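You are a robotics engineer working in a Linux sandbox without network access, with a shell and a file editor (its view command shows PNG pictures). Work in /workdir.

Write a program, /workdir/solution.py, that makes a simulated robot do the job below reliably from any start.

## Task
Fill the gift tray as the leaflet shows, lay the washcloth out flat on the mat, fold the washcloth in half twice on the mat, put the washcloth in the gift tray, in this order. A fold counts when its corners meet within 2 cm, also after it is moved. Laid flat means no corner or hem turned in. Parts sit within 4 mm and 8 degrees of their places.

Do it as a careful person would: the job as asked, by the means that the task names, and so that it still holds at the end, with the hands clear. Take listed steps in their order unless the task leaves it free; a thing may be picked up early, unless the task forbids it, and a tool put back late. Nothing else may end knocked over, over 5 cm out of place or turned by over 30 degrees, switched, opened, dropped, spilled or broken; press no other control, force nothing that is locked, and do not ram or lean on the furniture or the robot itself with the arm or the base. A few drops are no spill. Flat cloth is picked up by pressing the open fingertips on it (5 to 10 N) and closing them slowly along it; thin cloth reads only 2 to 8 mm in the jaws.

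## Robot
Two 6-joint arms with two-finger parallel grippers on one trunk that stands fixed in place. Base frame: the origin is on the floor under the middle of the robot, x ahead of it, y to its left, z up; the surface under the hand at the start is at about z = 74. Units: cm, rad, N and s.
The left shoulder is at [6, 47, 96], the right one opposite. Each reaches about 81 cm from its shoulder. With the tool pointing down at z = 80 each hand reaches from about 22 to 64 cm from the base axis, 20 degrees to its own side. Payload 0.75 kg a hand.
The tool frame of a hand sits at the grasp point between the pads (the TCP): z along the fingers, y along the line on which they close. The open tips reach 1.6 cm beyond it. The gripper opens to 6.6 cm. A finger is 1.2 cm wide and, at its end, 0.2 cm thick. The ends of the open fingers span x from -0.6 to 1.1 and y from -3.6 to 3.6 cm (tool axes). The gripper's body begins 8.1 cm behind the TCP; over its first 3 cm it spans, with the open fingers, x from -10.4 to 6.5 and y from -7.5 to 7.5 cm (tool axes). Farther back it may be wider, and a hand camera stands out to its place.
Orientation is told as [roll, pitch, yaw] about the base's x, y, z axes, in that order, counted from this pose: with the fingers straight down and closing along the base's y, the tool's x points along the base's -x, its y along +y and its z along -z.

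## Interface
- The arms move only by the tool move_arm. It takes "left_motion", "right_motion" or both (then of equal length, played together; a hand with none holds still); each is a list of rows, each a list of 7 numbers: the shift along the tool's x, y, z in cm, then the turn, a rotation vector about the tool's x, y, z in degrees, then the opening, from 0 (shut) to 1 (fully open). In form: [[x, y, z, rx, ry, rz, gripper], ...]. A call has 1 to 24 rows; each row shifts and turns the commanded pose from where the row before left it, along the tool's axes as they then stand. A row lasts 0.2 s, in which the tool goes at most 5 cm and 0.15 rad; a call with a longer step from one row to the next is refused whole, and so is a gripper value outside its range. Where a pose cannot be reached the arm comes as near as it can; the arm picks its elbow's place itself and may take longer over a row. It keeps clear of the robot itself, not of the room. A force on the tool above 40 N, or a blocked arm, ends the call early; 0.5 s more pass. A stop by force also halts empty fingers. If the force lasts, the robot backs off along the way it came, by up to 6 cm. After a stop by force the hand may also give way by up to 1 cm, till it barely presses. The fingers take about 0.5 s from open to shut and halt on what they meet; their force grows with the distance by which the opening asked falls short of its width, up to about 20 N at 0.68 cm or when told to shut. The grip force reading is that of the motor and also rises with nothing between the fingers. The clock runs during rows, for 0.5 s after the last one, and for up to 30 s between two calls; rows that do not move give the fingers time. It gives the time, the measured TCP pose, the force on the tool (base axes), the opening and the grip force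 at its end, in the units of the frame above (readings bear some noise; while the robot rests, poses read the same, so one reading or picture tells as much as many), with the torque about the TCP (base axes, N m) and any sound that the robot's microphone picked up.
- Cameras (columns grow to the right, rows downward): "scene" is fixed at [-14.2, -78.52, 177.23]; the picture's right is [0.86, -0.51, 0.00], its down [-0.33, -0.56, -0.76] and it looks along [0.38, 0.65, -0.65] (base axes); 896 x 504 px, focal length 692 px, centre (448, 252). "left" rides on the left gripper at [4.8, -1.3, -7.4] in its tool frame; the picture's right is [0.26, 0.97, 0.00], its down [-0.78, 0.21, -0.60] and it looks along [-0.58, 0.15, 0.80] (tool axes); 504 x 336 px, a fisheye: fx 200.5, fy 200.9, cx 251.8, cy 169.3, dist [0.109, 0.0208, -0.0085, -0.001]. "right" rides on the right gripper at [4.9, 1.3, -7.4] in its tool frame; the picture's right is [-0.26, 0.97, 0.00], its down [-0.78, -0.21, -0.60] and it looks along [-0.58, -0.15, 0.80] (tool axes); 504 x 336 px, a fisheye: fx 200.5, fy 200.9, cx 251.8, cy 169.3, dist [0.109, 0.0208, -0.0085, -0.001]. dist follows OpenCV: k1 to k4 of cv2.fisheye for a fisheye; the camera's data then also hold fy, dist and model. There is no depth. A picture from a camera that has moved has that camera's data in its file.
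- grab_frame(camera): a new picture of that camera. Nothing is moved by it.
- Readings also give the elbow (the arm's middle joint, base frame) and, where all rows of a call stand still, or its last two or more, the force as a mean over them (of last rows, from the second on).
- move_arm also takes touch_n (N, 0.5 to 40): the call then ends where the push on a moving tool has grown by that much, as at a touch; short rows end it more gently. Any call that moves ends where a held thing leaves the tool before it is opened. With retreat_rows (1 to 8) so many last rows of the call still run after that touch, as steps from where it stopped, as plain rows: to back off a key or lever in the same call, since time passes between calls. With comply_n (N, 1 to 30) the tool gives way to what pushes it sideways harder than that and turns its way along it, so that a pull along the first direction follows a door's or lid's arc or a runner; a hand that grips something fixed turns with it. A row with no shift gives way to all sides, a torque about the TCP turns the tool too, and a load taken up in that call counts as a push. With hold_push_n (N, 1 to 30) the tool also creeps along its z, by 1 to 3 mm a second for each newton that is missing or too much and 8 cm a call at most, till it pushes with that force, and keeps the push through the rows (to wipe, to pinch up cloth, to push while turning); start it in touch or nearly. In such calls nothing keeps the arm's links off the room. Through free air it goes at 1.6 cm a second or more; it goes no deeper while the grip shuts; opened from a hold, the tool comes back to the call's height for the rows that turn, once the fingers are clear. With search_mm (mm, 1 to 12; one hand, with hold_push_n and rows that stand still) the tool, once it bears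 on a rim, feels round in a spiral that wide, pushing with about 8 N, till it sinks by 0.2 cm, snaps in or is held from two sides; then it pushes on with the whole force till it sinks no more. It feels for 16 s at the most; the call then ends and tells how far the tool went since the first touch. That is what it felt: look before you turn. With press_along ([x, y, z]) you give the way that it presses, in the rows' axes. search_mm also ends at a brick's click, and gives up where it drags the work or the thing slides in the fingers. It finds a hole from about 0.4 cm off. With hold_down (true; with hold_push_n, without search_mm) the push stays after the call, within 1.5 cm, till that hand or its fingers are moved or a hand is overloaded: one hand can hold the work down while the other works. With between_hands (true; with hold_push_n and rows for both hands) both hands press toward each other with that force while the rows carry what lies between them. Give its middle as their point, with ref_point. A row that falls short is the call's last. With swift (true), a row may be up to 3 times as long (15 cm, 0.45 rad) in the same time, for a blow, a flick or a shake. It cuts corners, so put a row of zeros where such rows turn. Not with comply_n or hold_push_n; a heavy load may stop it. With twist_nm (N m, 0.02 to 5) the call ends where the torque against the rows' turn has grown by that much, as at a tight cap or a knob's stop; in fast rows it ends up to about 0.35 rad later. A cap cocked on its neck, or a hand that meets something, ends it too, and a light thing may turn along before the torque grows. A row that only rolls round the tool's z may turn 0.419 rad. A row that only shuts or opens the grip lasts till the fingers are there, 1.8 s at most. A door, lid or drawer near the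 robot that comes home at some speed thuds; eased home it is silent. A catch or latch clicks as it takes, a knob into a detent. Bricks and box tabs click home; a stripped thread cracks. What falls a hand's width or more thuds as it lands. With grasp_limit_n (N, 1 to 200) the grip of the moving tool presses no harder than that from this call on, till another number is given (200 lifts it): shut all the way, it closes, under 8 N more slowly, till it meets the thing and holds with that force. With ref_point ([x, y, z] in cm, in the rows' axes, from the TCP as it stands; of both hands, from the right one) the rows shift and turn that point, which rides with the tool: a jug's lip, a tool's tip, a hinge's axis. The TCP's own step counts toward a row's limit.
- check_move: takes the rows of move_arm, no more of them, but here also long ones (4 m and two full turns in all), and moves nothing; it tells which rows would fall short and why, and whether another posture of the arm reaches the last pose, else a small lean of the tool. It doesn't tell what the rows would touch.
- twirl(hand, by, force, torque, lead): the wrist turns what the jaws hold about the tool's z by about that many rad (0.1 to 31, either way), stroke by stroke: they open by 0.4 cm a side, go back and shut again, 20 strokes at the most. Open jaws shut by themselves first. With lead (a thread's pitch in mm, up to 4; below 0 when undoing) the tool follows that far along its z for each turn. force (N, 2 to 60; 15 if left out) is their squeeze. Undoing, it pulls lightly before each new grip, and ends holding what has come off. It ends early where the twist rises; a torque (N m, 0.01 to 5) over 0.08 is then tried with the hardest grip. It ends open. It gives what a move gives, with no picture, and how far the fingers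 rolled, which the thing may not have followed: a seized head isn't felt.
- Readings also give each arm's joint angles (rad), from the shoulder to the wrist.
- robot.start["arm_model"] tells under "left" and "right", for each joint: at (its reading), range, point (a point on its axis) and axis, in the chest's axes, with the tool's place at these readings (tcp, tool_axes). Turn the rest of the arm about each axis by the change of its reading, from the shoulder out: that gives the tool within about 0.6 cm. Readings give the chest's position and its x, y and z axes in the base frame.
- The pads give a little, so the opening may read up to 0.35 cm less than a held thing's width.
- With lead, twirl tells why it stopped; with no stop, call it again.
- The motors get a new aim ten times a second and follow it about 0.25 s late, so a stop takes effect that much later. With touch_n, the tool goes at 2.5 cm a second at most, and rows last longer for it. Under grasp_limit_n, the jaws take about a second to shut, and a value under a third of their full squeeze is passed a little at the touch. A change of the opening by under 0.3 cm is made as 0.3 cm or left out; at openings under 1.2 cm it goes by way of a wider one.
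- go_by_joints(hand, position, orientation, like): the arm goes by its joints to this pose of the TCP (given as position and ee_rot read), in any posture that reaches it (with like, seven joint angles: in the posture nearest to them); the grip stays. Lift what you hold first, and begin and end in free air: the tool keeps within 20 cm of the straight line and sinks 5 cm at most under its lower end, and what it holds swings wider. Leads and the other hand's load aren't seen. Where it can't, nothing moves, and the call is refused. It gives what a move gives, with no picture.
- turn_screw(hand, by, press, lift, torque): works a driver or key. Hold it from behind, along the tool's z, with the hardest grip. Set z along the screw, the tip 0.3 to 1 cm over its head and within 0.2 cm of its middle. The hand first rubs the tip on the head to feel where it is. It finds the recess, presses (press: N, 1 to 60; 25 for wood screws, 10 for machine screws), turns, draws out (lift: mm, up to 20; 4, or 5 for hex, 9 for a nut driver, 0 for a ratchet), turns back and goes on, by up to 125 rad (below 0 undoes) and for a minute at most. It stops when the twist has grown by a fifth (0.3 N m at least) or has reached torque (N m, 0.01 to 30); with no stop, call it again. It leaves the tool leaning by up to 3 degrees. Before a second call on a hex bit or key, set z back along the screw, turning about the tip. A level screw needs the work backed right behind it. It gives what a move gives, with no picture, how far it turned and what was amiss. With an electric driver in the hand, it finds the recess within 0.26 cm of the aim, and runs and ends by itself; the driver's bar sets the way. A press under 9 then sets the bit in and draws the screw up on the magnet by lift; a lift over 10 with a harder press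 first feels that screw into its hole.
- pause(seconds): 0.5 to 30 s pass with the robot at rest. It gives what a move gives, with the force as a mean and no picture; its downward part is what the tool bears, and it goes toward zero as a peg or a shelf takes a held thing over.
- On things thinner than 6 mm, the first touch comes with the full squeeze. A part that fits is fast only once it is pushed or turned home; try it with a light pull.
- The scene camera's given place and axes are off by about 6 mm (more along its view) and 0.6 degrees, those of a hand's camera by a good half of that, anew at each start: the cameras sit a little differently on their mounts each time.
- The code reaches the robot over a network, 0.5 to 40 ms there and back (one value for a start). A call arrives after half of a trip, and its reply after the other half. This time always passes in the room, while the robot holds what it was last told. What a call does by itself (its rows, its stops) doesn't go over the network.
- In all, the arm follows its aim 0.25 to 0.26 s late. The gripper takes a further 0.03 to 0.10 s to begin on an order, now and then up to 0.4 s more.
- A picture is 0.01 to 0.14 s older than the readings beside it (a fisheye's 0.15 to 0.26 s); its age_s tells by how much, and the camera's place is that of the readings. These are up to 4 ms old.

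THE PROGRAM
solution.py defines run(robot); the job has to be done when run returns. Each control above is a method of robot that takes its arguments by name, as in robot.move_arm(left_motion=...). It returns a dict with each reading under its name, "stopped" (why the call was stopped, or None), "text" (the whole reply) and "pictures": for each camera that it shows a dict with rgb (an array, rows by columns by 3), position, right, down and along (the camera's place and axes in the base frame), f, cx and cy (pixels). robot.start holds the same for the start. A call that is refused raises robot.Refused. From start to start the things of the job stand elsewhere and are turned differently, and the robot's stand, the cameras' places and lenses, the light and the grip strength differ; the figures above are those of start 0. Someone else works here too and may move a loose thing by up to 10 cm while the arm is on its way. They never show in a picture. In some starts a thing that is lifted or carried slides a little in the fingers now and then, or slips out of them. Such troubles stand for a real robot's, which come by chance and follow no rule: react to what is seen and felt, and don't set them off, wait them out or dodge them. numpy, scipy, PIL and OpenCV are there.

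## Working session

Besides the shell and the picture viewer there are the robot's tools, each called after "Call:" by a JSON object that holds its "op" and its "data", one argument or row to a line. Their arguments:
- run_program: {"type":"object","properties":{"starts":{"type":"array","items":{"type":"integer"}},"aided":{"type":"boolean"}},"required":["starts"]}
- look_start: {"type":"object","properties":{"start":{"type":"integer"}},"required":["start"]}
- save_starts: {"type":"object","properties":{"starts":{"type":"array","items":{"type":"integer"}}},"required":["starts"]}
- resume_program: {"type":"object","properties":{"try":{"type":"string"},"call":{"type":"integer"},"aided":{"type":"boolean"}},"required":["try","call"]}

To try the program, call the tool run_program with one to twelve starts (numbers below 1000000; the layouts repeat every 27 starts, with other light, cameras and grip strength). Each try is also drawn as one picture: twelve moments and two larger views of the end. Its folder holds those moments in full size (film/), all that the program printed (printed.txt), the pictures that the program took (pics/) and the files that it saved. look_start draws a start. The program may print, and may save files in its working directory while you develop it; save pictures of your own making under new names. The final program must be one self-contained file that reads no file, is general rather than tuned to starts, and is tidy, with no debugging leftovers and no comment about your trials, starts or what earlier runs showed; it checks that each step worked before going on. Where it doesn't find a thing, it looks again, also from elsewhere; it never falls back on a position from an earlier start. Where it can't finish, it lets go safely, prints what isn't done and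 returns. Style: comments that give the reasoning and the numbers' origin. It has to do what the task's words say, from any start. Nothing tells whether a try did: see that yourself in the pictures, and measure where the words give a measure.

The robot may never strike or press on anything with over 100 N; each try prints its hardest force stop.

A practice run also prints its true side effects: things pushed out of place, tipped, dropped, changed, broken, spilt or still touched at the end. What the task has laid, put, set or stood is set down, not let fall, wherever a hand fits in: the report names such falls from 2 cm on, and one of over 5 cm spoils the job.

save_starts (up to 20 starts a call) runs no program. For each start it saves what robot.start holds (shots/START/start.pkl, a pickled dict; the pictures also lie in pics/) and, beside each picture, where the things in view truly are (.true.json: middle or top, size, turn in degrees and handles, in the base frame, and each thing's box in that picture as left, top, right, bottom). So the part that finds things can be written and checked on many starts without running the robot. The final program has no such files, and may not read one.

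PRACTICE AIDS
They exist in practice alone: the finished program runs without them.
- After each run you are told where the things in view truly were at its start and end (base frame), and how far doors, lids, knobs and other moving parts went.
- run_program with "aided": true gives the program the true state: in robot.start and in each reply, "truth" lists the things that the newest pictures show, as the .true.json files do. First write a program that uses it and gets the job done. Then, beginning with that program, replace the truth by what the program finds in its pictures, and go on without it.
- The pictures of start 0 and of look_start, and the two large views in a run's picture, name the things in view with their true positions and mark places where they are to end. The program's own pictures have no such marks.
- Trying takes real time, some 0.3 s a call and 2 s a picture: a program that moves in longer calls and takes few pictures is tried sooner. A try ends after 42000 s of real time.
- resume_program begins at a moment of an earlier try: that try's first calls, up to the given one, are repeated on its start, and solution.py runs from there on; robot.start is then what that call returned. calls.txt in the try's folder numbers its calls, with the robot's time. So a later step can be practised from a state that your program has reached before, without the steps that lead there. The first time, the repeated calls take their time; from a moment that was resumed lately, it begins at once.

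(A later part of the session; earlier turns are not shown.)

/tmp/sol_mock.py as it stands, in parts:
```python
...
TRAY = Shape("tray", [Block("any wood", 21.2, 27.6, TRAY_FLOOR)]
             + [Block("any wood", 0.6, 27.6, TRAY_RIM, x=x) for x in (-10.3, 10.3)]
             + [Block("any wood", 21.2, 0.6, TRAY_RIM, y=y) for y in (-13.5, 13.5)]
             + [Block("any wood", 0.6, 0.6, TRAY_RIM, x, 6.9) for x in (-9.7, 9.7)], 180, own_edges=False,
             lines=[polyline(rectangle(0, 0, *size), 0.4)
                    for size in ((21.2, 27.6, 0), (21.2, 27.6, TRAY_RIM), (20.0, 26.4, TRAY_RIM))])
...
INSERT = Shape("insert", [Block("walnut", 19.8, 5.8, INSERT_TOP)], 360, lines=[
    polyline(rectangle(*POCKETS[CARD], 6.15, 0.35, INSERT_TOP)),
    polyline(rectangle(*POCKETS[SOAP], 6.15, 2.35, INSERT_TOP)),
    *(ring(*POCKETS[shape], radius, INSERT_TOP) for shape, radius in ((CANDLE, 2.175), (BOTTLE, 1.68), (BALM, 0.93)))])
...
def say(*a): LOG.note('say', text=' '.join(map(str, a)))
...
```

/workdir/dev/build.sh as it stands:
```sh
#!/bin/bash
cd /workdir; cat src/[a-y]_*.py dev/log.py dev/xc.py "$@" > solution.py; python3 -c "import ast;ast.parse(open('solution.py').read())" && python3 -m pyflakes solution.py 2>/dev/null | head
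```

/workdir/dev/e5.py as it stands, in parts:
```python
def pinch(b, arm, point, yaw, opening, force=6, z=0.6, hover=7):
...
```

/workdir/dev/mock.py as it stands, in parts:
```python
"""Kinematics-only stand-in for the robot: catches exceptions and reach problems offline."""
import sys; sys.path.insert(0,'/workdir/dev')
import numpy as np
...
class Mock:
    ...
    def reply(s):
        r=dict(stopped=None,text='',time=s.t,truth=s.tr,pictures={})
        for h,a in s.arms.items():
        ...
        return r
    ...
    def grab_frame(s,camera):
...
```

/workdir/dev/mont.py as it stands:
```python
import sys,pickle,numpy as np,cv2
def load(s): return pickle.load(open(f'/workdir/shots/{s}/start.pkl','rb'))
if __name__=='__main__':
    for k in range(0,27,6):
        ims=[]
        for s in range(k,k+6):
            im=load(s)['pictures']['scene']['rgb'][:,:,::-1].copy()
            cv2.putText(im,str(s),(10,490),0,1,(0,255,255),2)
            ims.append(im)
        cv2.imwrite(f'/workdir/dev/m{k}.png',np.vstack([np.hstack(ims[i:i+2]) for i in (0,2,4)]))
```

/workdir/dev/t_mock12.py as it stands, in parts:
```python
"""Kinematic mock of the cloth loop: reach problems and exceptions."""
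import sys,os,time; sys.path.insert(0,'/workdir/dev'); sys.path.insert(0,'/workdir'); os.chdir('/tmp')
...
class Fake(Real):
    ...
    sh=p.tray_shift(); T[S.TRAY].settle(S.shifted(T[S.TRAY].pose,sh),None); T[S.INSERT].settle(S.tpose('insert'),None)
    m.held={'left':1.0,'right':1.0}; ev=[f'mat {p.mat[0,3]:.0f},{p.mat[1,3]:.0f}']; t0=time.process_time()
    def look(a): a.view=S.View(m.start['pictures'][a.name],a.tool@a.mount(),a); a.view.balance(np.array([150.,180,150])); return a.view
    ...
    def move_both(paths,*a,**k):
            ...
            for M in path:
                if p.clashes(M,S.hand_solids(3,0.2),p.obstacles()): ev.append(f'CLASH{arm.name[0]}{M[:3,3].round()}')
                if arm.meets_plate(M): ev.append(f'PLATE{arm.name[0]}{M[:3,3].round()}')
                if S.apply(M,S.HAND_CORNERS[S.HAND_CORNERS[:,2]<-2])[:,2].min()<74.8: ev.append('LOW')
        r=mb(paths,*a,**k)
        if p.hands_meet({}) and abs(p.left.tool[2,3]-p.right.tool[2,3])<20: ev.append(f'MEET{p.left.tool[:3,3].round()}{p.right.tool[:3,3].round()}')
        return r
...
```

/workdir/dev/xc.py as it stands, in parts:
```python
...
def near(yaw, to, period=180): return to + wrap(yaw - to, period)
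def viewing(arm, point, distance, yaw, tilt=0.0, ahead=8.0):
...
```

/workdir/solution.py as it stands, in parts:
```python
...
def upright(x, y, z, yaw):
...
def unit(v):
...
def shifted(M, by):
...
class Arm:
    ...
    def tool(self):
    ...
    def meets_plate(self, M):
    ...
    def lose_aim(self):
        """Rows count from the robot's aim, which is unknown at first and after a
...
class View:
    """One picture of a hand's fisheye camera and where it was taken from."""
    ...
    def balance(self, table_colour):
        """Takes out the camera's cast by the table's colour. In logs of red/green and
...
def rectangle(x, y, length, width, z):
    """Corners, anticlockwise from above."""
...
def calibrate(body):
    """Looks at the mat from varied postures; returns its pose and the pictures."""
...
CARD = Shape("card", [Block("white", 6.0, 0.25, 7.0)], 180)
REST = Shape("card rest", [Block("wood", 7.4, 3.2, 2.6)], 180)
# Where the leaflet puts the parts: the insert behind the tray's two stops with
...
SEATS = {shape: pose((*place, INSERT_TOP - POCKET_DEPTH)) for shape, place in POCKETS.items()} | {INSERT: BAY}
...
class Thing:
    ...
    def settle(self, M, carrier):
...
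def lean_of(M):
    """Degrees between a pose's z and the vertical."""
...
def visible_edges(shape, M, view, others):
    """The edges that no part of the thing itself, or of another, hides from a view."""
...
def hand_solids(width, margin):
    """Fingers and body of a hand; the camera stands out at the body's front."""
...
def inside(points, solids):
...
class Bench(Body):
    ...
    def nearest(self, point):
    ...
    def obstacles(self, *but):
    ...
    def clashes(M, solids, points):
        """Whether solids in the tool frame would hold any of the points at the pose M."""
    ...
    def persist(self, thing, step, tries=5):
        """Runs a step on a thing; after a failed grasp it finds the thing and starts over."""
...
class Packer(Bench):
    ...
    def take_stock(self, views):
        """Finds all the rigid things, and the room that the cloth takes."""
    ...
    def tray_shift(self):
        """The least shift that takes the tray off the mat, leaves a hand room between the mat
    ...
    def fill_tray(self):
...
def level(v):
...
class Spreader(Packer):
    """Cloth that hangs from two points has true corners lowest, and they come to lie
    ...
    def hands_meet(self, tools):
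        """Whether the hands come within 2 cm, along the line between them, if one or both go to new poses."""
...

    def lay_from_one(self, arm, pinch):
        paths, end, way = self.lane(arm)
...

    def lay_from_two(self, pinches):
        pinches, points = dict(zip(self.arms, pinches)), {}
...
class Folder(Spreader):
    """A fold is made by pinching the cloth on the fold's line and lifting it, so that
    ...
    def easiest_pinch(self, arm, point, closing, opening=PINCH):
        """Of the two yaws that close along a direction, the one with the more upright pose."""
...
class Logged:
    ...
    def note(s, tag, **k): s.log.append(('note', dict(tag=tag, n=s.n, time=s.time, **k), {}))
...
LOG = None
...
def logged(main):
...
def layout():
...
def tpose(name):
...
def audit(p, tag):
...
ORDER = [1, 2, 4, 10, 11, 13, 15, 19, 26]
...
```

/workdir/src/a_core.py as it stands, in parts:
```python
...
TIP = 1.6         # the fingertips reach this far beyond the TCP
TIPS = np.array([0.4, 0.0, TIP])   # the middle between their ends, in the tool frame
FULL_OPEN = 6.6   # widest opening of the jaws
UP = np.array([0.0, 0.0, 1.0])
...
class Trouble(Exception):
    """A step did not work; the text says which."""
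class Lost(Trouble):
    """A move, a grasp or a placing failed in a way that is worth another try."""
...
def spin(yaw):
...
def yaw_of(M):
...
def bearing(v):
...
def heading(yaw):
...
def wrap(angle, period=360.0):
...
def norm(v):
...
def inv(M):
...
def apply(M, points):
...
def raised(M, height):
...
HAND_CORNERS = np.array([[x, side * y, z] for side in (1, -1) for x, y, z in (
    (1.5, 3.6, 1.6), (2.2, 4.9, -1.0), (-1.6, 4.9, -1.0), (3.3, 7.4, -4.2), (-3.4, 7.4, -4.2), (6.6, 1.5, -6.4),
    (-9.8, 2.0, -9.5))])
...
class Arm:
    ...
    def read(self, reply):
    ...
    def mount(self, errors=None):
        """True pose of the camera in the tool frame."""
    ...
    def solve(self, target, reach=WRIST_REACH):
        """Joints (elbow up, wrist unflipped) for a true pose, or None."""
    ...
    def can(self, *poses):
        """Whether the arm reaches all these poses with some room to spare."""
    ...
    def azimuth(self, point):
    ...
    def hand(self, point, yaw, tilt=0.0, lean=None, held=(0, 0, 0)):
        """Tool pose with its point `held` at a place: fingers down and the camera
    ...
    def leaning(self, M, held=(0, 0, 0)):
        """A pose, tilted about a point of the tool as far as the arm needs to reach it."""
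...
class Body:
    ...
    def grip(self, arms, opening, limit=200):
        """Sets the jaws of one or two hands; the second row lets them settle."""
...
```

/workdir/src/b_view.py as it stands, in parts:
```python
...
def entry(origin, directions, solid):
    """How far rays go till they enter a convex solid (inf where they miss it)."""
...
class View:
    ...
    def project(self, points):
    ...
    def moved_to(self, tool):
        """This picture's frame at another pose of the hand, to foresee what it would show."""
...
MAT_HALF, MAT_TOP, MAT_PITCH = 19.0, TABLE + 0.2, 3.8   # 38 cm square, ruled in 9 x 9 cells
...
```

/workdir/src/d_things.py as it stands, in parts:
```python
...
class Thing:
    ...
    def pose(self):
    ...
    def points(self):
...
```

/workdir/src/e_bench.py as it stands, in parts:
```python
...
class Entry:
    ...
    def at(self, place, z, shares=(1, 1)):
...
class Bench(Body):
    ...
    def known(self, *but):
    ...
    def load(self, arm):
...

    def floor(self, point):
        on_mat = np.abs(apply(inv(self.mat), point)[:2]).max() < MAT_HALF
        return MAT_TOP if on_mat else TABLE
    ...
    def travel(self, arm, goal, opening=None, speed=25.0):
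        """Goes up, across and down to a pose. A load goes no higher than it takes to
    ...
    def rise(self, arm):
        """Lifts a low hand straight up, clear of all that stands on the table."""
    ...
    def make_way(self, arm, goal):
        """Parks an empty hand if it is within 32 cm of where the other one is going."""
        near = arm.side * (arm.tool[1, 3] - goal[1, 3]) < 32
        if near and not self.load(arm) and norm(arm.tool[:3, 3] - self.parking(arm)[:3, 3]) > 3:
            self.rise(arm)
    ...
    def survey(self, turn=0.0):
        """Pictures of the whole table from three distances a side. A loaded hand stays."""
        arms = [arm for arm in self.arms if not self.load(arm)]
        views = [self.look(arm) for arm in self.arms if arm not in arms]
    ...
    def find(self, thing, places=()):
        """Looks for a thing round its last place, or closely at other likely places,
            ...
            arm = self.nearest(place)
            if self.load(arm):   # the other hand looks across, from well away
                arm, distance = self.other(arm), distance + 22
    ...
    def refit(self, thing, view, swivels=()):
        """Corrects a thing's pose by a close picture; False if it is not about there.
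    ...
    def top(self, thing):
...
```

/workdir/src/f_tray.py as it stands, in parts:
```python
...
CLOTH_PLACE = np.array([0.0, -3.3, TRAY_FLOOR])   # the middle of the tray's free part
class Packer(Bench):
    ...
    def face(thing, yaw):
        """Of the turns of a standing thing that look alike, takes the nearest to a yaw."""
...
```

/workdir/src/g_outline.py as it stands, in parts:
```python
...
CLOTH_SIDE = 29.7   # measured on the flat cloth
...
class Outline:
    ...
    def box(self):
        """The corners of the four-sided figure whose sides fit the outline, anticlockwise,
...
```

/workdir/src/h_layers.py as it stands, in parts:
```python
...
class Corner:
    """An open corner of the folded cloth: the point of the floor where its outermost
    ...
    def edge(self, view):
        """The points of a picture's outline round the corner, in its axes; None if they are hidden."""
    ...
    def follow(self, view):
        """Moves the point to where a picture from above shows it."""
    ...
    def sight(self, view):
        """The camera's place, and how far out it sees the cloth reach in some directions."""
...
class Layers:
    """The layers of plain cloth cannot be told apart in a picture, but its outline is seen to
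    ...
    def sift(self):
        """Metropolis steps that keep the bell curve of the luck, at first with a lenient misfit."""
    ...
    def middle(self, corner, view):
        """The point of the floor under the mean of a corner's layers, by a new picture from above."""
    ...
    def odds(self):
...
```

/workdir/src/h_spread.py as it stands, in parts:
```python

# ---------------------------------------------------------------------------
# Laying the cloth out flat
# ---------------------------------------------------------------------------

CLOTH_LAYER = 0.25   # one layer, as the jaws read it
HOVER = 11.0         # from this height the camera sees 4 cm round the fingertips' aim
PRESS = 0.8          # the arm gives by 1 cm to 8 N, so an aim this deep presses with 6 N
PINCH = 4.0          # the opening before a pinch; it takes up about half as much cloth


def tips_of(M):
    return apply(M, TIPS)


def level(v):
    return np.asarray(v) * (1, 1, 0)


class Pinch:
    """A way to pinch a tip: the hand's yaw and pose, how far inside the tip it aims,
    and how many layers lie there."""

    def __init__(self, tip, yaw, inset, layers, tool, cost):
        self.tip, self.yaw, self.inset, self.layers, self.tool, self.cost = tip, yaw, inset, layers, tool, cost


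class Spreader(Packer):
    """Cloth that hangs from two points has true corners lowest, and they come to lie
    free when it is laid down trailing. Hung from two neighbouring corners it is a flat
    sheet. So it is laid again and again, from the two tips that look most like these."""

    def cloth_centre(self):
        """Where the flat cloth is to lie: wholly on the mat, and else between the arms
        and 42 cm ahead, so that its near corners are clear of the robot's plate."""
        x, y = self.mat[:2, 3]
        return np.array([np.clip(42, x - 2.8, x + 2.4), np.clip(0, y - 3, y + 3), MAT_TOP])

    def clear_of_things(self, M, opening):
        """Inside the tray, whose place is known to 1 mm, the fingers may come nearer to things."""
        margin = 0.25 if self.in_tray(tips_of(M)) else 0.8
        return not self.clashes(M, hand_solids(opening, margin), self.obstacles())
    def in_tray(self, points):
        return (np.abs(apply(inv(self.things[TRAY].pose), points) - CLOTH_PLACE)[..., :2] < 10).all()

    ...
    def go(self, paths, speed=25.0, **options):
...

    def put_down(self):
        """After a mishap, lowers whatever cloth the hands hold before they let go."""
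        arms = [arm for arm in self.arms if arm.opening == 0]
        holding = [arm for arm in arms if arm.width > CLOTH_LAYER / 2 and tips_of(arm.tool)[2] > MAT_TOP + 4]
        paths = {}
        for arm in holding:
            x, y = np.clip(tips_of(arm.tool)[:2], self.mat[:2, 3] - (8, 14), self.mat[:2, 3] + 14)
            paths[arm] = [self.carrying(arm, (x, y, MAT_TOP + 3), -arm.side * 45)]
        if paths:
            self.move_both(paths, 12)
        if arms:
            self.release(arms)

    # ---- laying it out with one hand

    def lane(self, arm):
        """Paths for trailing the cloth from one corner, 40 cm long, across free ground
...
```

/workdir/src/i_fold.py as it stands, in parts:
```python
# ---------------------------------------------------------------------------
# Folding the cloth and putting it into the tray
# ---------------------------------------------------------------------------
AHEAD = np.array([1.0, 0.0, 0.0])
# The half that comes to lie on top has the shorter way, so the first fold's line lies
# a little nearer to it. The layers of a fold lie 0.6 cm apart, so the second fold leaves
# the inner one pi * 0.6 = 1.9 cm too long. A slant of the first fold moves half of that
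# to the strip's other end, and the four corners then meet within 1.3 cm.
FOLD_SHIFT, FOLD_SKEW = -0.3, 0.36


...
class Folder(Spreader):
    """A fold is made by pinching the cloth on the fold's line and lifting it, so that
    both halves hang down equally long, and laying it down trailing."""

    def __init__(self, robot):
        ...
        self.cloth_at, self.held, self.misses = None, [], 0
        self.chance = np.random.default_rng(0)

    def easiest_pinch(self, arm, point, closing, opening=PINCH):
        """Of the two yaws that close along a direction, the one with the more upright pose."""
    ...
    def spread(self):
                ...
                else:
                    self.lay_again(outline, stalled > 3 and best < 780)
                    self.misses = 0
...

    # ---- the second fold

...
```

```bash
cd /workdir && python3 - <<'EOF'
import re
p='src/i_fold.py'; s=open(p).read()
head=s[:s.index('    # ---- the second fold')]
head=head.replace('''# Folding the cloth and putting it into the tray''','# Folding the cloth')
head=head.replace('''# The half that comes to lie on top has the shorter way, so the first fold's line lies
# a little nearer to it. The layers of a fold lie 0.6 cm apart, so the second fold leaves
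# the inner one pi * 0.6 = 1.9 cm too long. A slant of the first fold moves half of that
# to the strip's other end, and the four corners then meet within 1.3 cm.
FOLD_SHIFT, FOLD_SKEW = -0.3, 0.36
''','''# The half that comes to lie on top has the shorter way, so the first fold's line lies a little
# nearer to it, and it slants by half of SKEW, since moving a fold moves its edge twice as far.
FOLD_SHIFT, FOLD_SKEW = -0.5, 0.55
''')
head=head.replace('''    """A fold is made by pinching the cloth on the fold's line and lifting it, so that
    both halves hang down equally long, and laying it down trailing."""
''','''    """The first fold is made by pinching the cloth on the fold's line and lifting it, so that
    both halves hang down equally long, and laying it down trailing. That leaves a strip across
    the mat, open toward the robot. The second fold lays its near end on its far one."""
''')
head=head.replace('''        self.chance = np.random.default_rng(0)
''','''        self.chance = np.random.default_rng(0)
        self.layers, self.open_corners = None, []
''')
head=head.replace('self.lay_again(outline, stalled > 3 and best < 780)','self.lay_again(outline, outline.tips(), stalled > 3 and best < 780)')
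tail='''    # ---- seeing how the corners lie

    def in_sight(self, eye, points):
        """Whether none of the known things hides any of some points."""
        frames = [(inv(thing.pose), part.solid) for thing in self.known() for part in thing.shape.parts]
        return all((entry(apply(M, eye), apply(M, points) - apply(M, eye), solid) > 1).all() for M, solid in frames)

    def eyeing(self, arm, eye, corner):
        """A pose with the camera at a place and a corner in free view, or None. Corners
        float by up to 3.5 cm, and the hand stays above that."""
        around = np.array([corner.at(*offset) for offset in itertools.product((-3.5, 1), (-3.5, 1), (0, 3))])
        found = []
        for yaw, tilt, lean in itertools.product(range(0, 360, 20), (0, 15, 30, 45), (bearing(corner.point - eye), arm.azimuth(eye))):
            M = arm.hand(eye, yaw, tilt, lean, arm.mount()[:3, 3])
            view = arm.view.moved_to(M)
            if view.at(view.clear, around).min() > 0.99 and apply(M, HAND_CORNERS)[:, 2].min() > corner.point[2] + 4.5 and arm.can(M):
                # The lens is sharpest in the middle, and turning the wrist takes time.
                cost = norm(view.project(corner.point) - view.centre) / 100 + tilt / 60 + np.abs(arm.solve(M) - arm.q).max() / 2
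                found.append((cost, len(found), M))
        return next((M for _, _, M in sorted(found) if self.clear_of_things(raised(M, -1), FULL_OPEN)), None)

    def glance(self, arms, corner, offset):
        """A picture of a corner from an offset, by the first hand that can take it, or None.
        The view is made steeper where the reach or the tray's wall is in its way."""
        edges = [corner.at(*point, 0.3) for point in ((0, 0), (-2.5, 0), (0, -2.5))]
        for share, arm in itertools.product((1, 0.75, 0.5), arms):
            eye = corner.at(*offset * np.array([share, share, 1]))
            M = self.eyeing(arm, eye, corner) if not any(offset[:2]) or self.in_sight(eye, edges) else None
            if M is not None:
                self.travel(arm, M, FULL_OPEN)
                return self.look(arm)
        return None

    def inspect(self, corner, offsets):
        """Looks at a corner from above and then from low down, for the guesses to be fitted to."""
        arms = sorted(self.arms, key=lambda arm: -arm.side * corner.point[1])
        views = [self.glance(arms, corner, (0, 0, 18))]
        if views[0] is None:
            raise Lost("the washcloth's corners are out of sight")
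        corner.follow(views[0])
        views += [self.glance(arms, corner, (*offset, 14)) for offset in offsets]
        sights = [corner.sight(view) for view in views if view]
        self.layers.sights[corner.stage] = [sight for sight in sights if sight]

    def measure(self, stages, way, out, length):
        """Finds the folded cloth, checks its size and notes its open corners, which are
        to face `out`, and along `way` or, at the strip's near end, against it."""
        outline = self.find_cloth()
        corners = outline.box()[0]
        sides = corners - np.roll(corners, 1, axis=0)
        R = spin(np.average([wrap(bearing(side) - bearing(way), 90) for side in sides], weights=norm(sides)))
        way, out = R @ way, R @ out
        self.open_corners = []
        for stage in stages:
            first = -way if stage == NEAR_END else way
            self.open_corners.append(Corner(stage, self.ground(corners[np.argmax(corners @ (first + out))]), first, out))
        size = np.ptp(outline.points @ np.c_[way, out], axis=0)
        say("size", size, round(outline.area), bearing(way).round())
        # The corners' spread of up to 2 cm adds to a side, and the bulge of a fold takes 1 cm off.
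        if np.abs(size - (length + 0.7, CLOTH_SIDE / 2 + 0.7)).max() > 2.3 or outline.area < 0.8 * size.prod():
            raise Lost("the washcloth is not folded in half")
        return outline

    def judge(self, least):
        self.layers.sift()
        say("odds", self.layers.odds())
        if self.layers.odds() < least:
            raise Lost("the washcloth's corners do not meet")

    def check_strip(self, least):
        self.layers = Layers(self.chance)
        self.measure((FAR_END, NEAR_END), -self.folding_arm().side * heading(90), -AHEAD, CLOTH_SIDE)
        for corner in self.open_corners:
            self.inspect(corner, ((0, -16), (0, 14)))
        self.judge(least)

    def check_packet(self, stage, way, out, least):
        """Seen from inside, the top corner stands out most; from outside, the bottom one."""
        outline = self.measure((stage,), way, out, CLOTH_SIDE / 2)
        if not (self.in_tray(outline.points) if stage == IN_TRAY else self.on_mat(outline.points)):
            raise Lost("the washcloth does not lie in its place")
        self.inspect(*self.open_corners, [(offset, offset) for offset in (-11, -20, 8, 17)])
        self.judge(least)

    # ---- the second fold

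    @staticmethod
    def scooping(arm, point, inward, tilt, yaw=None):
        """A pose whose jaws close along a direction, with the fingers tilted that way."""
        if yaw is None:
            yaw = arm.azimuth(point) + wrap(bearing(inward) + 90 - arm.azimuth(point), 180)
        return arm.leaning(arm.hand(point, yaw, tilt, bearing(inward), TIPS), TIPS)

    @staticmethod
    def bearing_down(arm, M, opening):
        """A pose lowered till the lower fingertip presses on the mat with about 10 N. Against
        a table the arm gives 1 cm to 22 N at 45 cm from its shoulder, and to 10 N at 58 cm."""
        lowest = apply(M, [[x, side * opening / 2, TIP] for x in (-0.1, 0.9) for side in (1, -1)])[:, 2].min()
        depth = np.clip(0.45 * (norm((M[:3, 3] - arm.shoulder)[:2]) / 45) ** 3, 0.35, 0.9)
        return raised(M, MAT_TOP - depth - lowest)

    def fold_again(self):
        """Scoops up both layers at the strip's near end, with the outer finger on the mat, and
        lays them on the far end. All is measured from the middle between a corner's layers."""
        arm, (far, near), opening, tilt = self.folding_arm(), self.open_corners, 4.6, 11
        other, way, out = self.other(arm), far.first, far.second
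        self.rise(arm)
        self.go({arm: [self.scooping(arm, near.at(-2, -2, 12), way, 0)], other: [other.viewing(far.point, 30, -other.side * 60, 12, 5)]},
                openings={arm: opening, other: FULL_OPEN})
        start = self.layers.middle(near, self.look(arm))
        point = start + (opening / 2 - 1.17) * way - 4.86 * out
        M = self.scooping(arm, point, way, tilt)
        self.stage("before", start=start, d=way, h=-out)
        self.go({arm: [raised(M, 3.0)]}, 15)
        self.go({arm: [raised(M, 2.0)]}, 5)
        self.go({arm: [self.bearing_down(arm, M, opening)]}, 4, free=False)
        self.stage("pressed")
        self.grip(arm, 0)
        self.go({arm: [self.scooping(arm, point + way + 4.5 * UP, way, tilt)]}, 8)
        self.stage("lifted")
        if arm.width < 1.5 * CLOTH_LAYER:
            raise Lost("the pinch did not take both layers")
        # The pinch has drawn the strip along by about 2 cm.
        far.point = far.at(-2, 0, 0)
        goal = self.layers.middle(far, self.look(other))
        self.stage("goal", goal=goal)
        self.make_way(other, pose(goal))
        # The pinched part unrolls by 4 cm when it is let go, and by less from a thick, short pinch.
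        end = goal - (4.08 - 3.3 * max(0.0, arm.width - 0.7)) * way - 4.67 * out
        arc = [self.scooping(arm, end + along * way + height * UP, way, 0)
               for along, height in ((-16.8, 7.5), (-11.3, 10), (-4.8, 9), (-1.4, 5.7), (0, 2.6))]
        self.go({arm: arc[:-1]}, 9)
        self.go({arm: arc[-1:]}, 5)
        self.stage("down")
        self.cloth_at, self.open_corners = far.at(-7.5, -7.5, 0), [far]
        self.release([arm], way, 3.5)
        self.stage("released")
        return way, out

    def unfold(self):
        """Lays the folded cloth out anew, by its top layer at the open corners."""
        corners, self.open_corners, self.held = self.open_corners, [], []
        outline = self.find_cloth()
        tips = [tip for tip in outline.tips() if any(norm(tip.point - corner.point) < 5 for corner in corners)]
        if tips and outline.area < 0.65 * CLOTH_SIDE ** 2:
            self.lay_again(outline, tips, layers=4 // len(corners))

    def stage(self, *a, **k):
        pass
'''
open(p,'w').write(head+tail)

open('src/j_job.py','w').write('''

# ---------------------------------------------------------------------------
# Putting the folded cloth into the tray, and the job as a whole
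# ---------------------------------------------------------------------------

# The packet is gripped at one open edge, so far inside the open corner along and across that
# edge. Once it is laid down again, the fingertips are so far from its middle.
PACKET_GRIP, PACKET_MIDDLE = np.array([-4.0, -2.2]), np.array([2.6, 5.7])
# The fingertips' way along that edge's direction, their height and their tilt. They rise over
# the packet, so that it is not dragged, and come down trailing it, so that nothing turns under.
PACKET_LIFT = ((-1, 3.2, 25), (-3.8, 6.3, 20), (-10, 11, 10), (-10.5, 16, 5))
PACKET_LAY = ((-12.7, 16.5, 5), (-10.9, 11.5, 10), (-3.8, 6.3, 20), (-1, 3.2, 25), (0, 1.5, 25))
PACKET_HANG = 17.5   # from the grip to the farthest corner


class Worker(Folder):

    def packet_path(self, point, out, yaw, steps):
        return [self.scooping(self.right, point + along * out + height * UP, -out, tilt, yaw) for along, height, tilt in steps]

    def tray_lays(self, corner, yaw):
        """For a grip with some yaw, the ways to lay the packet into the tray, as cost, path and
        the directions that the open edges then face. Laying it along the insert leaves the hand
        most room, and a camera that faces the insert can tell whether the tray has stayed."""
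        arm, tray, found = self.right, self.things[TRAY].pose, []
        for turn in (0, 180, -90):
            change = yaw_of(tray) + turn - bearing(corner.second)
            way, out = spin(change) @ corner.first, spin(change) @ corner.second
            path = self.packet_path(apply(tray, CLOTH_PLACE) + PACKET_MIDDLE @ (way, out), out, yaw + change, PACKET_LAY)
            if arm.can(*path) and all(self.clear_of_things(M, 4.5 if M is path[-1] else 1.5) for M in path):
                rolls = [arm.solve(M)[5] for M in path]
                if np.ptp(rolls) < 2:
                    found.append((abs(rolls[-1]) / 3 + (turn == -90) + 1.5 * (path[0][:3, 0] @ tray[:3, 1] > 0.5), path, way, out))
        return found

    def take_packet(self, corner):
        """Scoops up all four layers; returns the hand's yaw. The jaws close by steps while the hand
        tilts, so that the outer finger stays on the mat and the inner one does not ruck the top layer."""
        arm, out, plans = self.right, corner.second, []
        for yaw in bearing(out) + np.array([90, -90]):
            path = self.packet_path(corner.at(*PACKET_GRIP, 0), out, yaw, ((0, 12, 0), (0, 0, 12)) + PACKET_LIFT)
            if arm.can(*path) and np.ptp([arm.solve(M)[5] for M in path]) < 2:
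                plans += [(cost + abs(arm.solve(path[1])[5]) / 3, yaw, path[0]) for cost, *_ in self.tray_lays(corner, yaw)]
        if not plans:
            raise Lost("the washcloth cannot be carried to the tray")
        _, yaw, above = min(plans, key=lambda plan: plan[0])
        self.travel(arm, above, 5.6)
        corner.follow(self.look(arm))
        point = corner.at(*PACKET_GRIP, 0)
        self.stage("cbefore", arm)
        for height, speed in ((3.6, 15), (2.6, 5)):
            self.go({arm: [self.scooping(arm, point + height * UP, -out, 12, yaw)]}, speed)
        for opening, tilt in ((5.6, 12), (3.7, 17), (2.0, 26)):
            M = self.bearing_down(arm, self.scooping(arm, point, -out, tilt, yaw), opening)
            self.move_both({arm: [M]}, 4, {arm: opening}, free=False)
        self.grip(arm, 0)
        self.stage("cshut", arm)
        if arm.width < 3.2 * CLOTH_LAYER:
            raise Lost("the pinch did not take all four layers")
        self.go({arm: self.packet_path(point, out, yaw, PACKET_LIFT)}, 12)
        self.stage("chang", arm)
        return yaw

    def put_in_tray(self):
        """Returns the directions that the packet's open edges face in the tray."""
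        arm, (corner,), tray = self.right, self.open_corners, self.things[TRAY]
        yaw = self.take_packet(corner)
        height = self.top(tray) + PACKET_HANG
        for hovering in (False, True):
            lays = self.tray_lays(corner, yaw)
            if not lays:
                raise Lost("the tray is out of reach")
            _, path, way, out = min(lays, key=lambda lay: lay[0])
            if not hovering:
                self.go({arm: [arm.leaning(raised(M, height - tips_of(M)[2]), TIPS) for M in (arm.tool, path[0])]}, 15)
                if not self.refit(self.things[INSERT], self.look(arm)):
                    self.find(tray)
        self.go({arm: [arm.leaning(raised(path[0], height - tips_of(path[0])[2]), TIPS)] + path}, 10)
        self.stage("claid", arm)
        self.cloth_at = apply(tray.pose, CLOTH_PLACE)
        self.release([arm], 1.5 * out, 4.5)
        self.stage("cdone", arm)
        return way, out

    def do_cloth(self):
        """Cloth does not fold the same way twice. So it is unfolded and done again till its corners
        are likely to meet in the tray, and the more often it has been done, the less is asked."""
        self.cloth_at, self.cloth_points = self.cloth_points.mean(0), np.zeros((0, 3))
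        for least in (0.8, 0.8, 0.8, 0.7, 0.7, 0.6, 0.5, 0.3, 0, 0):
            try:
                if self.open_corners:
                    self.unfold()
                self.fold_once(self.spread())
                self.check_strip(0.3 * least)
                self.check_packet(ON_MAT, *self.fold_again(), 0.6 * least)
                return self.check_packet(IN_TRAY, *self.put_in_tray(), least)
            except Lost as reason:
                say("LOST", reason)
                self.put_down()
        raise Trouble("the washcloth could not be folded and put into the tray")
''')

p='src/e_bench.py'; s=open(p).read()
s=s.replace('''    def floor(self, point):
        on_mat''','''    def busy(self, arm):
        """Whether a hand holds a thing, or up to four layers of cloth."""
        return bool(self.load(arm)) or (arm.opening == 0 and 0.12 < arm.width < 1.5)

    def floor(self, point):
        on_mat''')
s=s.replace("if near and not self.load(arm) and","if near and not self.busy(arm) and")
s=s.replace("arms = [arm for arm in self.arms if not self.load(arm)]","arms = [arm for arm in self.arms if not self.busy(arm)]")
s=s.replace("            if self.load(arm):   # the other","            if self.busy(arm):   # the other")
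open(p,'w').write(s)

p='src/h_spread.py'; s=open(p).read()
old=s[s.index('    def put_down(self):'):s.index('    # ---- laying it out with one hand')]
new='''    def put_down(self):
        """After a mishap, lowers whatever cloth the hands hold to the mat before they let go."""
        arms, centre, paths = [arm for arm in self.arms if arm.opening == 0], self.cloth_centre()[:2], {}
        for arm in arms:
            point = tips_of(arm.tool)
            path = [self.carrying(arm, (*np.clip(point[:2], centre - (8, 14), centre + (8, 14)), z), -arm.side * 45)
                    for z in (point[2], MAT_TOP + 3)]
            if self.busy(arm) and point[2] > MAT_TOP + 5 and arm.can(*path):
                paths[arm] = path
        if paths:
            self.move_both(paths, 12)
        if arms:
            self.cloth_at = np.mean([tips_of(arm.tool) for arm in arms], axis=0)
            self.release(arms)

'''
s=s.replace(old,new)
s=s.replace("[..., :2] < 10).all()","[..., :2] < 10.3).all()")
open(p,'w').write(s)
EOF
grep -n "in_tray" src/*.py
```

```text
src/h_spread.py:42:        margin = 0.25 if self.in_tray(tips_of(M)) else 0.8
src/h_spread.py:45:    def in_tray(self, points):
src/h_spread.py:120:        floor = TABLE + TRAY_FLOOR if self.in_tray(point) else self.floor(point)
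src/h_spread.py:240:        heights = (3, 24, 41) if self.in_tray(point) else (3, 24)
src/i_fold.py:199:        if not (self.in_tray(outline.points) if stage == IN_TRAY else self.on_mat(outline.points)):
src/j_job.py:65:    def put_in_tray(self):
src/j_job.py:97:                return self.check_packet(IN_TRAY, *self.put_in_tray(), least)
```

```bash
cd /workdir && cat > dev/e13.py <<'EOF'
# ---- whole job with inspection, and nudge experiments ----
LIMIT = {False: 690, True: 880}
FULL = [12, 7, 4, 21, 23]; ORDER = [1, 10, 13, 19] + FULL
class TimeUp(Exception): pass
def cloth_truth():
    w = LOG.truth['washcloth']; return apply(G, w['own_corners']), w['lies_open']
def report(tag, **k):
    C, o = cloth_truth(); LOG.note('state', name=tag, C=C, open=o, B=apply(G, LOG.truth['washcloth']['corners']), centre=apply(G, LOG.truth['washcloth']['centre']), **k); return C
def gaps(C): return np.sort(cdist(C[:, :2], C[:, :2])[np.triu_indices(4, 1)]).round(2)
_see = Spreader.see_cloth
def see_cloth(self):
    if LOG.time > self.limit and not self.late: raise TimeUp()
    n = LOG.n; o = _see(self); LOG.note('outline', first=n, points=o.points, real=o.real, truth=cloth_truth()); report('seen'); return o
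Spreader.see_cloth = see_cloth
Folder.late = False
def stage(self, tag, arm=None, **k):
    arm = arm or self.folding_arm(); report(tag, tip=tips_of(arm.tool), w=arm.width, F=arm.force, lean=round(lean_of(arm.tool)), **k)
Folder.stage = stage
_inspect = Folder.inspect
def inspect(self, corner, offsets):
    n = LOG.n; _inspect(self, corner, offsets); report('inspect', first=n, stage=corner.stage, point=corner.point, axes=corner.axes, sights=self.layers.sights[corner.stage], order=self.order)
Folder.inspect = inspect
_judge = Folder.judge
def judge(self, least):
    _judge(self, least); report('judged', odds=self.layers.odds(), guess=[c.mean(0) for c in Layers.corners(self.layers.luck)], stages=list(self.layers.sights))
Folder.judge = judge
def press_shift(p, tag, plan, z, pinch, **k):
    """plan: arm -> (point, closing, shift)"""
    opening = 2.4 if pinch else 3.0; poses = {}
    for arm, (point, closing, shift) in plan.items():
        found = p.easiest_pinch(arm, np.r_[point[:2], MAT_TOP + 0.5], closing, opening)
        if found is None: say('no nudge pose'); return
        poses[arm] = raised(found[0], z - 0.5)
    def st(name): report('nudge', kind=tag, phase=name, z=z, pinch=pinch, order=p.order, tips={a.name: tips_of(a.tool) for a in plan}, F={a.name: a.force for a in plan}, w={a.name: a.width for a in plan}, shift={a.name: v[2] for a, v in plan.items()}, near=p.folding_arm().name, **k)
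    p.go({a: [raised(M, 5.0 - z)] for a, M in poses.items()}, 20, openings={a: opening for a in plan}); st('before')
    p.go({a: [raised(M, 1.3), M] for a, M in poses.items()}, 5, free=False); st('pressed')
    if pinch:
        p.grip(list(plan), 0); st('shut')
        p.go({a: [raised(M, 1.7), shifted(M, plan[a][2] + 1.7 * UP), shifted(M, plan[a][2] + 1.0 * UP)] for a, M in poses.items()}, 4, free=False); st('shifted')
        p.grip(list(plan), 2.4)
    else:
        p.go({a: [shifted(M, plan[a][2])] for a, M in poses.items()}, 2, free=False); st('shifted')
    p.go({a: [raised(a.tool, 5.0 - z)] for a in plan}, 8); st('done')
STRIP = [(2.5, 1.2, 0), (10, 0.6, 0), (2.5, 0.6, 0), (11, -0.1, 1), (4.0, 0.9, 0), (10, 0.1, 0), (2.5, 0.1, 0)]
def nudge_strip(p, count, first):
    far, near = p.open_corners; way, out = far.first, far.second; arm = p.folding_arm(); other = p.other(arm)
    p.rise(arm); p.rise(other); p.go({a: [p.carrying(a, c.at(-4, -8, 11), 0)] for a, c in ((arm, near), (other, far))})
    for k in range(count):
        C = cloth_truth()[0][p.order]; a, b = (C[3] - C[0]) @ out, (C[2] - C[1]) @ out
        goal = np.array([(1.05, -1.0), (0.2, -1.2), (1.0, 0.2), (1.9, -0.2)][(count - 1 - k) % 2 * (1 + (k + first) // 2 % 3)])
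        miss = np.clip(goal - (a, b), -2, 2); miss = np.array([[26, 4], [4, 26]]) / 30 @ miss
        c, z, pinch = STRIP[(first + k) % len(STRIP)]
        plan = {h: ((C[i] + C[j]) / 2 + s * 4 * way - (15.2 - c) * out, way, d * out) for h, i, j, s, d in ((arm, 0, 3, 1, miss[0]), (other, 1, 2, -1, miss[1]))}
        press_shift(p, 'strip', plan, z, pinch, c=c, way=way, out=out)
    for a in p.arms: p.rise(a)
PACKET = [(0, 2.3, 0), (1, 1.6, 0), (0, 1.5, 0), (1, 1.0, 0), (1, 0.4, 1)]
def nudge_packet(p, count, first):
    (corner,) = p.open_corners; way, out = corner.first, corner.second; arm = p.nearest(corner.at(-7, -7, 0))
    p.rise(p.other(arm)); p.travel(arm, p.carrying(arm, corner.at(-7, -7, 11), 0))
    for k in range(count):
        C = cloth_truth()[0][p.order]; c, z, pinch = PACKET[(first + k) % len(PACKET)]; mean = C.mean(0)
        if c == 0:
            d = (C[1] + C[2] - C[0] - C[3]) @ way / 2; plan = {arm: (mean - 12 * way - 7.5 * out, out, np.sign(d) * np.clip(abs(d), 0.8, 1.8) * way)}
        else:
            d = level(C[1:].mean(0) - C[0]); plan = {arm: (C[0] - 4 * way - 4 * out, out if abs(d @ way) > abs(d @ out) else way, unit(d) * np.clip(norm(d), 0.8, 1.8))}
        press_shift(p, 'packet', plan, z, pinch, c=c, way=way, out=out)
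    p.rise(arm)
def carry_on_mat(p):
    (corner,) = p.open_corners; arm = p.right; out = corner.second
    p.tray_lays = lambda corner, yaw: [(0, None, None, None)]
    try: yaw = p.take_packet(corner)
    finally: del p.tray_lays
    p.go({arm: p.packet_path(corner.at(*PACKET_GRIP, 0), out, yaw, PACKET_LAY)}, 10); p.stage('claid', arm)
    p.release([arm], 1.5 * out, 4.5); p.stage('cdone', arm); inside = p.in_tray; p.in_tray = lambda points: np.ndim(points) > 1 or inside(points)
    try: p.check_packet(IN_TRAY, corner.first, out, 0)
    finally: del p.in_tray
def cloth_main(p, lay):
    count = ORDER.index(lay) if lay in ORDER else lay; full = lay in FULL; p.limit = LIMIT[full]
    for turn in itertools.count():
        try:
            p.late = False
            if p.open_corners: say('UNFOLD'); p.unfold()
            corners = p.spread(); C = report('FLAT'); p.late = True
            # order: near lower (outer top), far lower (outer bottom), far upper, near upper
            side = p.folding_arm().side; p.order = [int(np.argmax(C[:, :2] @ v)) for v in ((1, side), (1, -side), (-1, -side), (-1, side))]
            if full and turn: return
            p.fold_once(corners); report('fold1'); p.check_strip(0)
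            if not full or count % 2 == 0:
                nudge_strip(p, 4 if full else 7, 2 * count + 3 * turn)
                if not full and turn == 0: continue
                p.check_strip(0)
            way, out = p.fold_again(); p.check_packet(ON_MAT, way, out, 0); LOG.grab_frame(camera='scene')
            if full:
                way, out = p.put_in_tray(); LOG.grab_frame(camera='scene'); p.check_packet(IN_TRAY, way, out, 0); audit(p, 'cloth')
            else:
                carry_on_mat(p); nudge_packet(p, 5, count + turn); p.measure((ON_MAT,), way, out, CLOTH_SIDE / 2)
        except Lost as e:
            say('LOST', e); p.put_down()
def main(robot):
    global G
    p = Worker(robot); p.mat, views = calibrate(p); lay = layout()
    LOG.note('cal', mat=p.mat, errors={a.name: a.errors for a in p.arms}, mounts={a.name: a.mounts for a in p.arms})
    G = p.mat @ inv(upright(*LOG.truth['mat']['top'], 0))
    p.take_stock(views); audit(p, 'stock')
    if lay in FULL: p.fill_tray(); audit(p, 'filled')
    else: p.persist(p.things[TRAY], p.clear_mat)
    p.cloth_at = p.cloth_points.mean(0); p.cloth_points = np.zeros((0, 3))
    try: cloth_main(p, lay)
    except TimeUp: pass
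run = logged(main)
EOF
cat > dev/t_mock13.py <<'EOF'
"""Kinematic mock of the cloth loop: reach problems and exceptions."""
import sys,os,time; sys.path.insert(0,'/workdir/dev'); sys.path.insert(0,'/workdir'); os.chdir('/tmp')
import solution as S, numpy as np, traceback, cv2
from mock import Mock
Real=S.Outline
class Fake(Real):
    def __init__(s,poly):
        P=np.c_[poly,np.full(len(poly),74.45)]; P=np.r_[P,P[:1]]; L=np.r_[0,np.cumsum(S.norm(np.diff(P,axis=0)))]; m=np.arange(0,L[-1],S.CELL)
        s.points=S.gaussian_filter1d(np.array([np.interp(m,L,a) for a in P.T]).T,1.2,axis=0,mode='wrap'); s.real=np.ones(len(m),bool); s.middle=s.points.mean(0); s.area=cv2.contourArea(np.float32(poly))
def rect(c,a,b,yaw=0): return S.apply(S.upright(c[0],c[1],74.45,yaw),S.rectangle(0,0,a,b,0))
_rep=S.report
args=sys.argv[1:]
if args[:1]==['all']: S.FULL=list(range(27)); args=args[1:] or S.FULL; S.nudge_strip=lambda *a:None; S.Layers.sift=lambda s:None
for n in [int(a) for a in args] or S.ORDER:
    m=Mock(S,n); S.LOG=S.Logged(m); S.G=np.eye(4); p=S.Worker(S.LOG); p.mat=S.upright(*S.LOG.truth['mat']['top'],0); S.LIMIT={False:430,True:430}
    for a in p.arms: a.lag={1:np.zeros(6),-1:np.zeros(6)}; a.lose_aim()
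    T=p.things; T[S.TRAY].settle(S.tpose('tray'),None); 'card rest' in S.LOG.truth and T[S.REST].settle(S.tpose('card rest'),None)
    sh=p.tray_shift(); T[S.TRAY].settle(S.shifted(T[S.TRAY].pose,sh),None); T[S.INSERT].settle(S.tpose('insert'),None)
    if n in S.FULL:
        T[S.INSERT].settle(T[S.TRAY].pose@S.BAY,T[S.TRAY])
        for g in S.GIFTS+(S.CARD,): T[g].settle(T[S.INSERT].pose@S.SEATS[g],T[S.INSERT])
    m.held={'left':1.0,'right':1.0}; ev=[f'mat {p.mat[0,3]:.0f},{p.mat[1,3]:.0f}']; t0=time.process_time()
    def look(a): a.view=S.View(m.start['pictures'][a.name],a.tool@a.mount(),a); a.view.balance(np.array([150.,180,150])); return a.view
    p.look=look; p.still_there=lambda *a:True
    def refit(thing,view): ev.append(f'ins{len(S.visible_edges(thing.shape,thing.pose,view,p.known(thing)))}'); return True
    p.refit=refit; S.audit=lambda *a:None
    st=dict(size=(29.7,29.7,9),at=None,C=np.zeros((4,3)))
    def poly():
        a,b,y=st['size']; return rect(p.cloth_at if st['at'] is None else st['at'],a,b,y)
    def outline(views,area,*a):
        o=Fake(poly()[:,:2])
        if len(views)==1 and a: o.real=(views[0].at(views[0].clear,o.points)>0.99)
        return o
    S.Outline=outline
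    def truth():
        P=poly(); a,b,_=st['size']; side=p.folding_arm().side
        if a<20<b: C=np.zeros((4,3)); N,F=(P[np.argmax(P[:,:2]@(-1,s))] for s in(side,-side)); C[p.order]=[N,F,F+(1.4,0,0),N-(1.3,0,0)]; return C,0.5
        if b<20: return p.open_corners[0].point+np.random.normal(0,0.3,(4,3)) if p.open_corners else P,0.25
        return P,1.0
    S.cloth_truth=truth
    S.LOG.truth['washcloth']=dict(corners=[[0,0,0]]*4,centre=[0,0,0]); m.tr[:]=[a for a in m.tr if a['name']!='washcloth']
    def report(tag,**k):
        if tag in('pressed','down','cshut','claid'): ev.append(f"{tag}:{k['lean']}{np.round(k['tip'][:2]).tolist()}")
        if tag=='inspect': ev.append(f"I{k['stage']}"+str([int(round(e[1])) for e,r in k['sights']]).replace(' ',''))
        if tag=='released': st['size']=(15.3,15.3,0)
        if tag=='cdone' and n in S.FULL: st['size']=(15.3,15.3,S.yaw_of(T[S.TRAY].pose))
        return _rep(tag,**k)
    S.report=report
    sp=p.span; p.span=lambda:min(sp(),26.6); mb=p.move_both
    def move_both(paths,*a,**k):
        for arm,path in paths.items():
            for M in path:
                if p.clashes(M,S.hand_solids(3,0.1),p.obstacles()): ev.append(f'CLASH{arm.name[0]}{M[:3,3].round()}')
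                if arm.meets_plate(M): ev.append(f'PLATE{arm.name[0]}{M[:3,3].round()}')
                if S.apply(M,S.HAND_CORNERS[S.HAND_CORNERS[:,2]<-2])[:,2].min()<74.8: ev.append('LOW')
        r=mb(paths,*a,**k)
        if p.hands_meet({}) and abs(p.left.tool[2,3]-p.right.tool[2,3])<20: ev.append(f'MEET{p.left.tool[:3,3].round()}{p.right.tool[:3,3].round()}')
        return r
    p.move_both=move_both
    def after(name,size):
        f=getattr(p,name)
        def g(*a,**k):
            st['at']=poly().mean(0); r=f(*a,**k); st['size']=size or st['size']; st['at']=None; ev.append(name.split('_')[-1]); return r
        setattr(p,name,g)
    after('fold_once',(15.3,29.8,0)); after('slide',(29.7,29.7,1)); after('lay_from_one',(14,33,60)); after('lay_from_two',(29.7,29.7,8))
    p.cloth_at=p.cloth_centre()+(1.5,0,0); st['size']=(29.7,29.7,1)
    try: S.cloth_main(p,n)
    except S.TimeUp: pass
    except Exception: ev.append(traceback.format_exc()[-700:])
    print(n,' '.join(ev).replace('.0',''),'t',round(m.t),'cpu',round(time.process_time()-t0),[e[1]['text'] for e in S.LOG.log if e[0]=='note' and e[1].get('text','')[:4] in('LOST','no n')],flush=True)
EOF
dev/build.sh dev/e13.py; timeout 550 python3 dev/t_mock13.py 1 12 2>&1 | cut -c1-1500
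```

```text
1 mat 44,-6 once I1[0,-16,14] I0[0,-16,14] two slide once I1[0,-16,14] I0[0,-16,14] I1[0,-16,14] I0[0,-16,14] pressed:11[36, -18] down:12[36, 7] I2[0,-11,-20,8,9] cshut:26[32, 7] claid:25[32, 7] I3[0,-11,-20,8,9] one t 437 cpu 18 []
12 mat 49,-11 once I1[0,-16,14] I0[0,-16,14] I1[0,-16,14] I0[0,-16,14] pressed:11[39, -21] down:8[38, 4] I2[0,-11,-20,8,13] cshut:26[35, 3] ins122 claid:25[50, -44] I3[0,-11,-20,4,8] one two slide t 314 cpu 14 []
```

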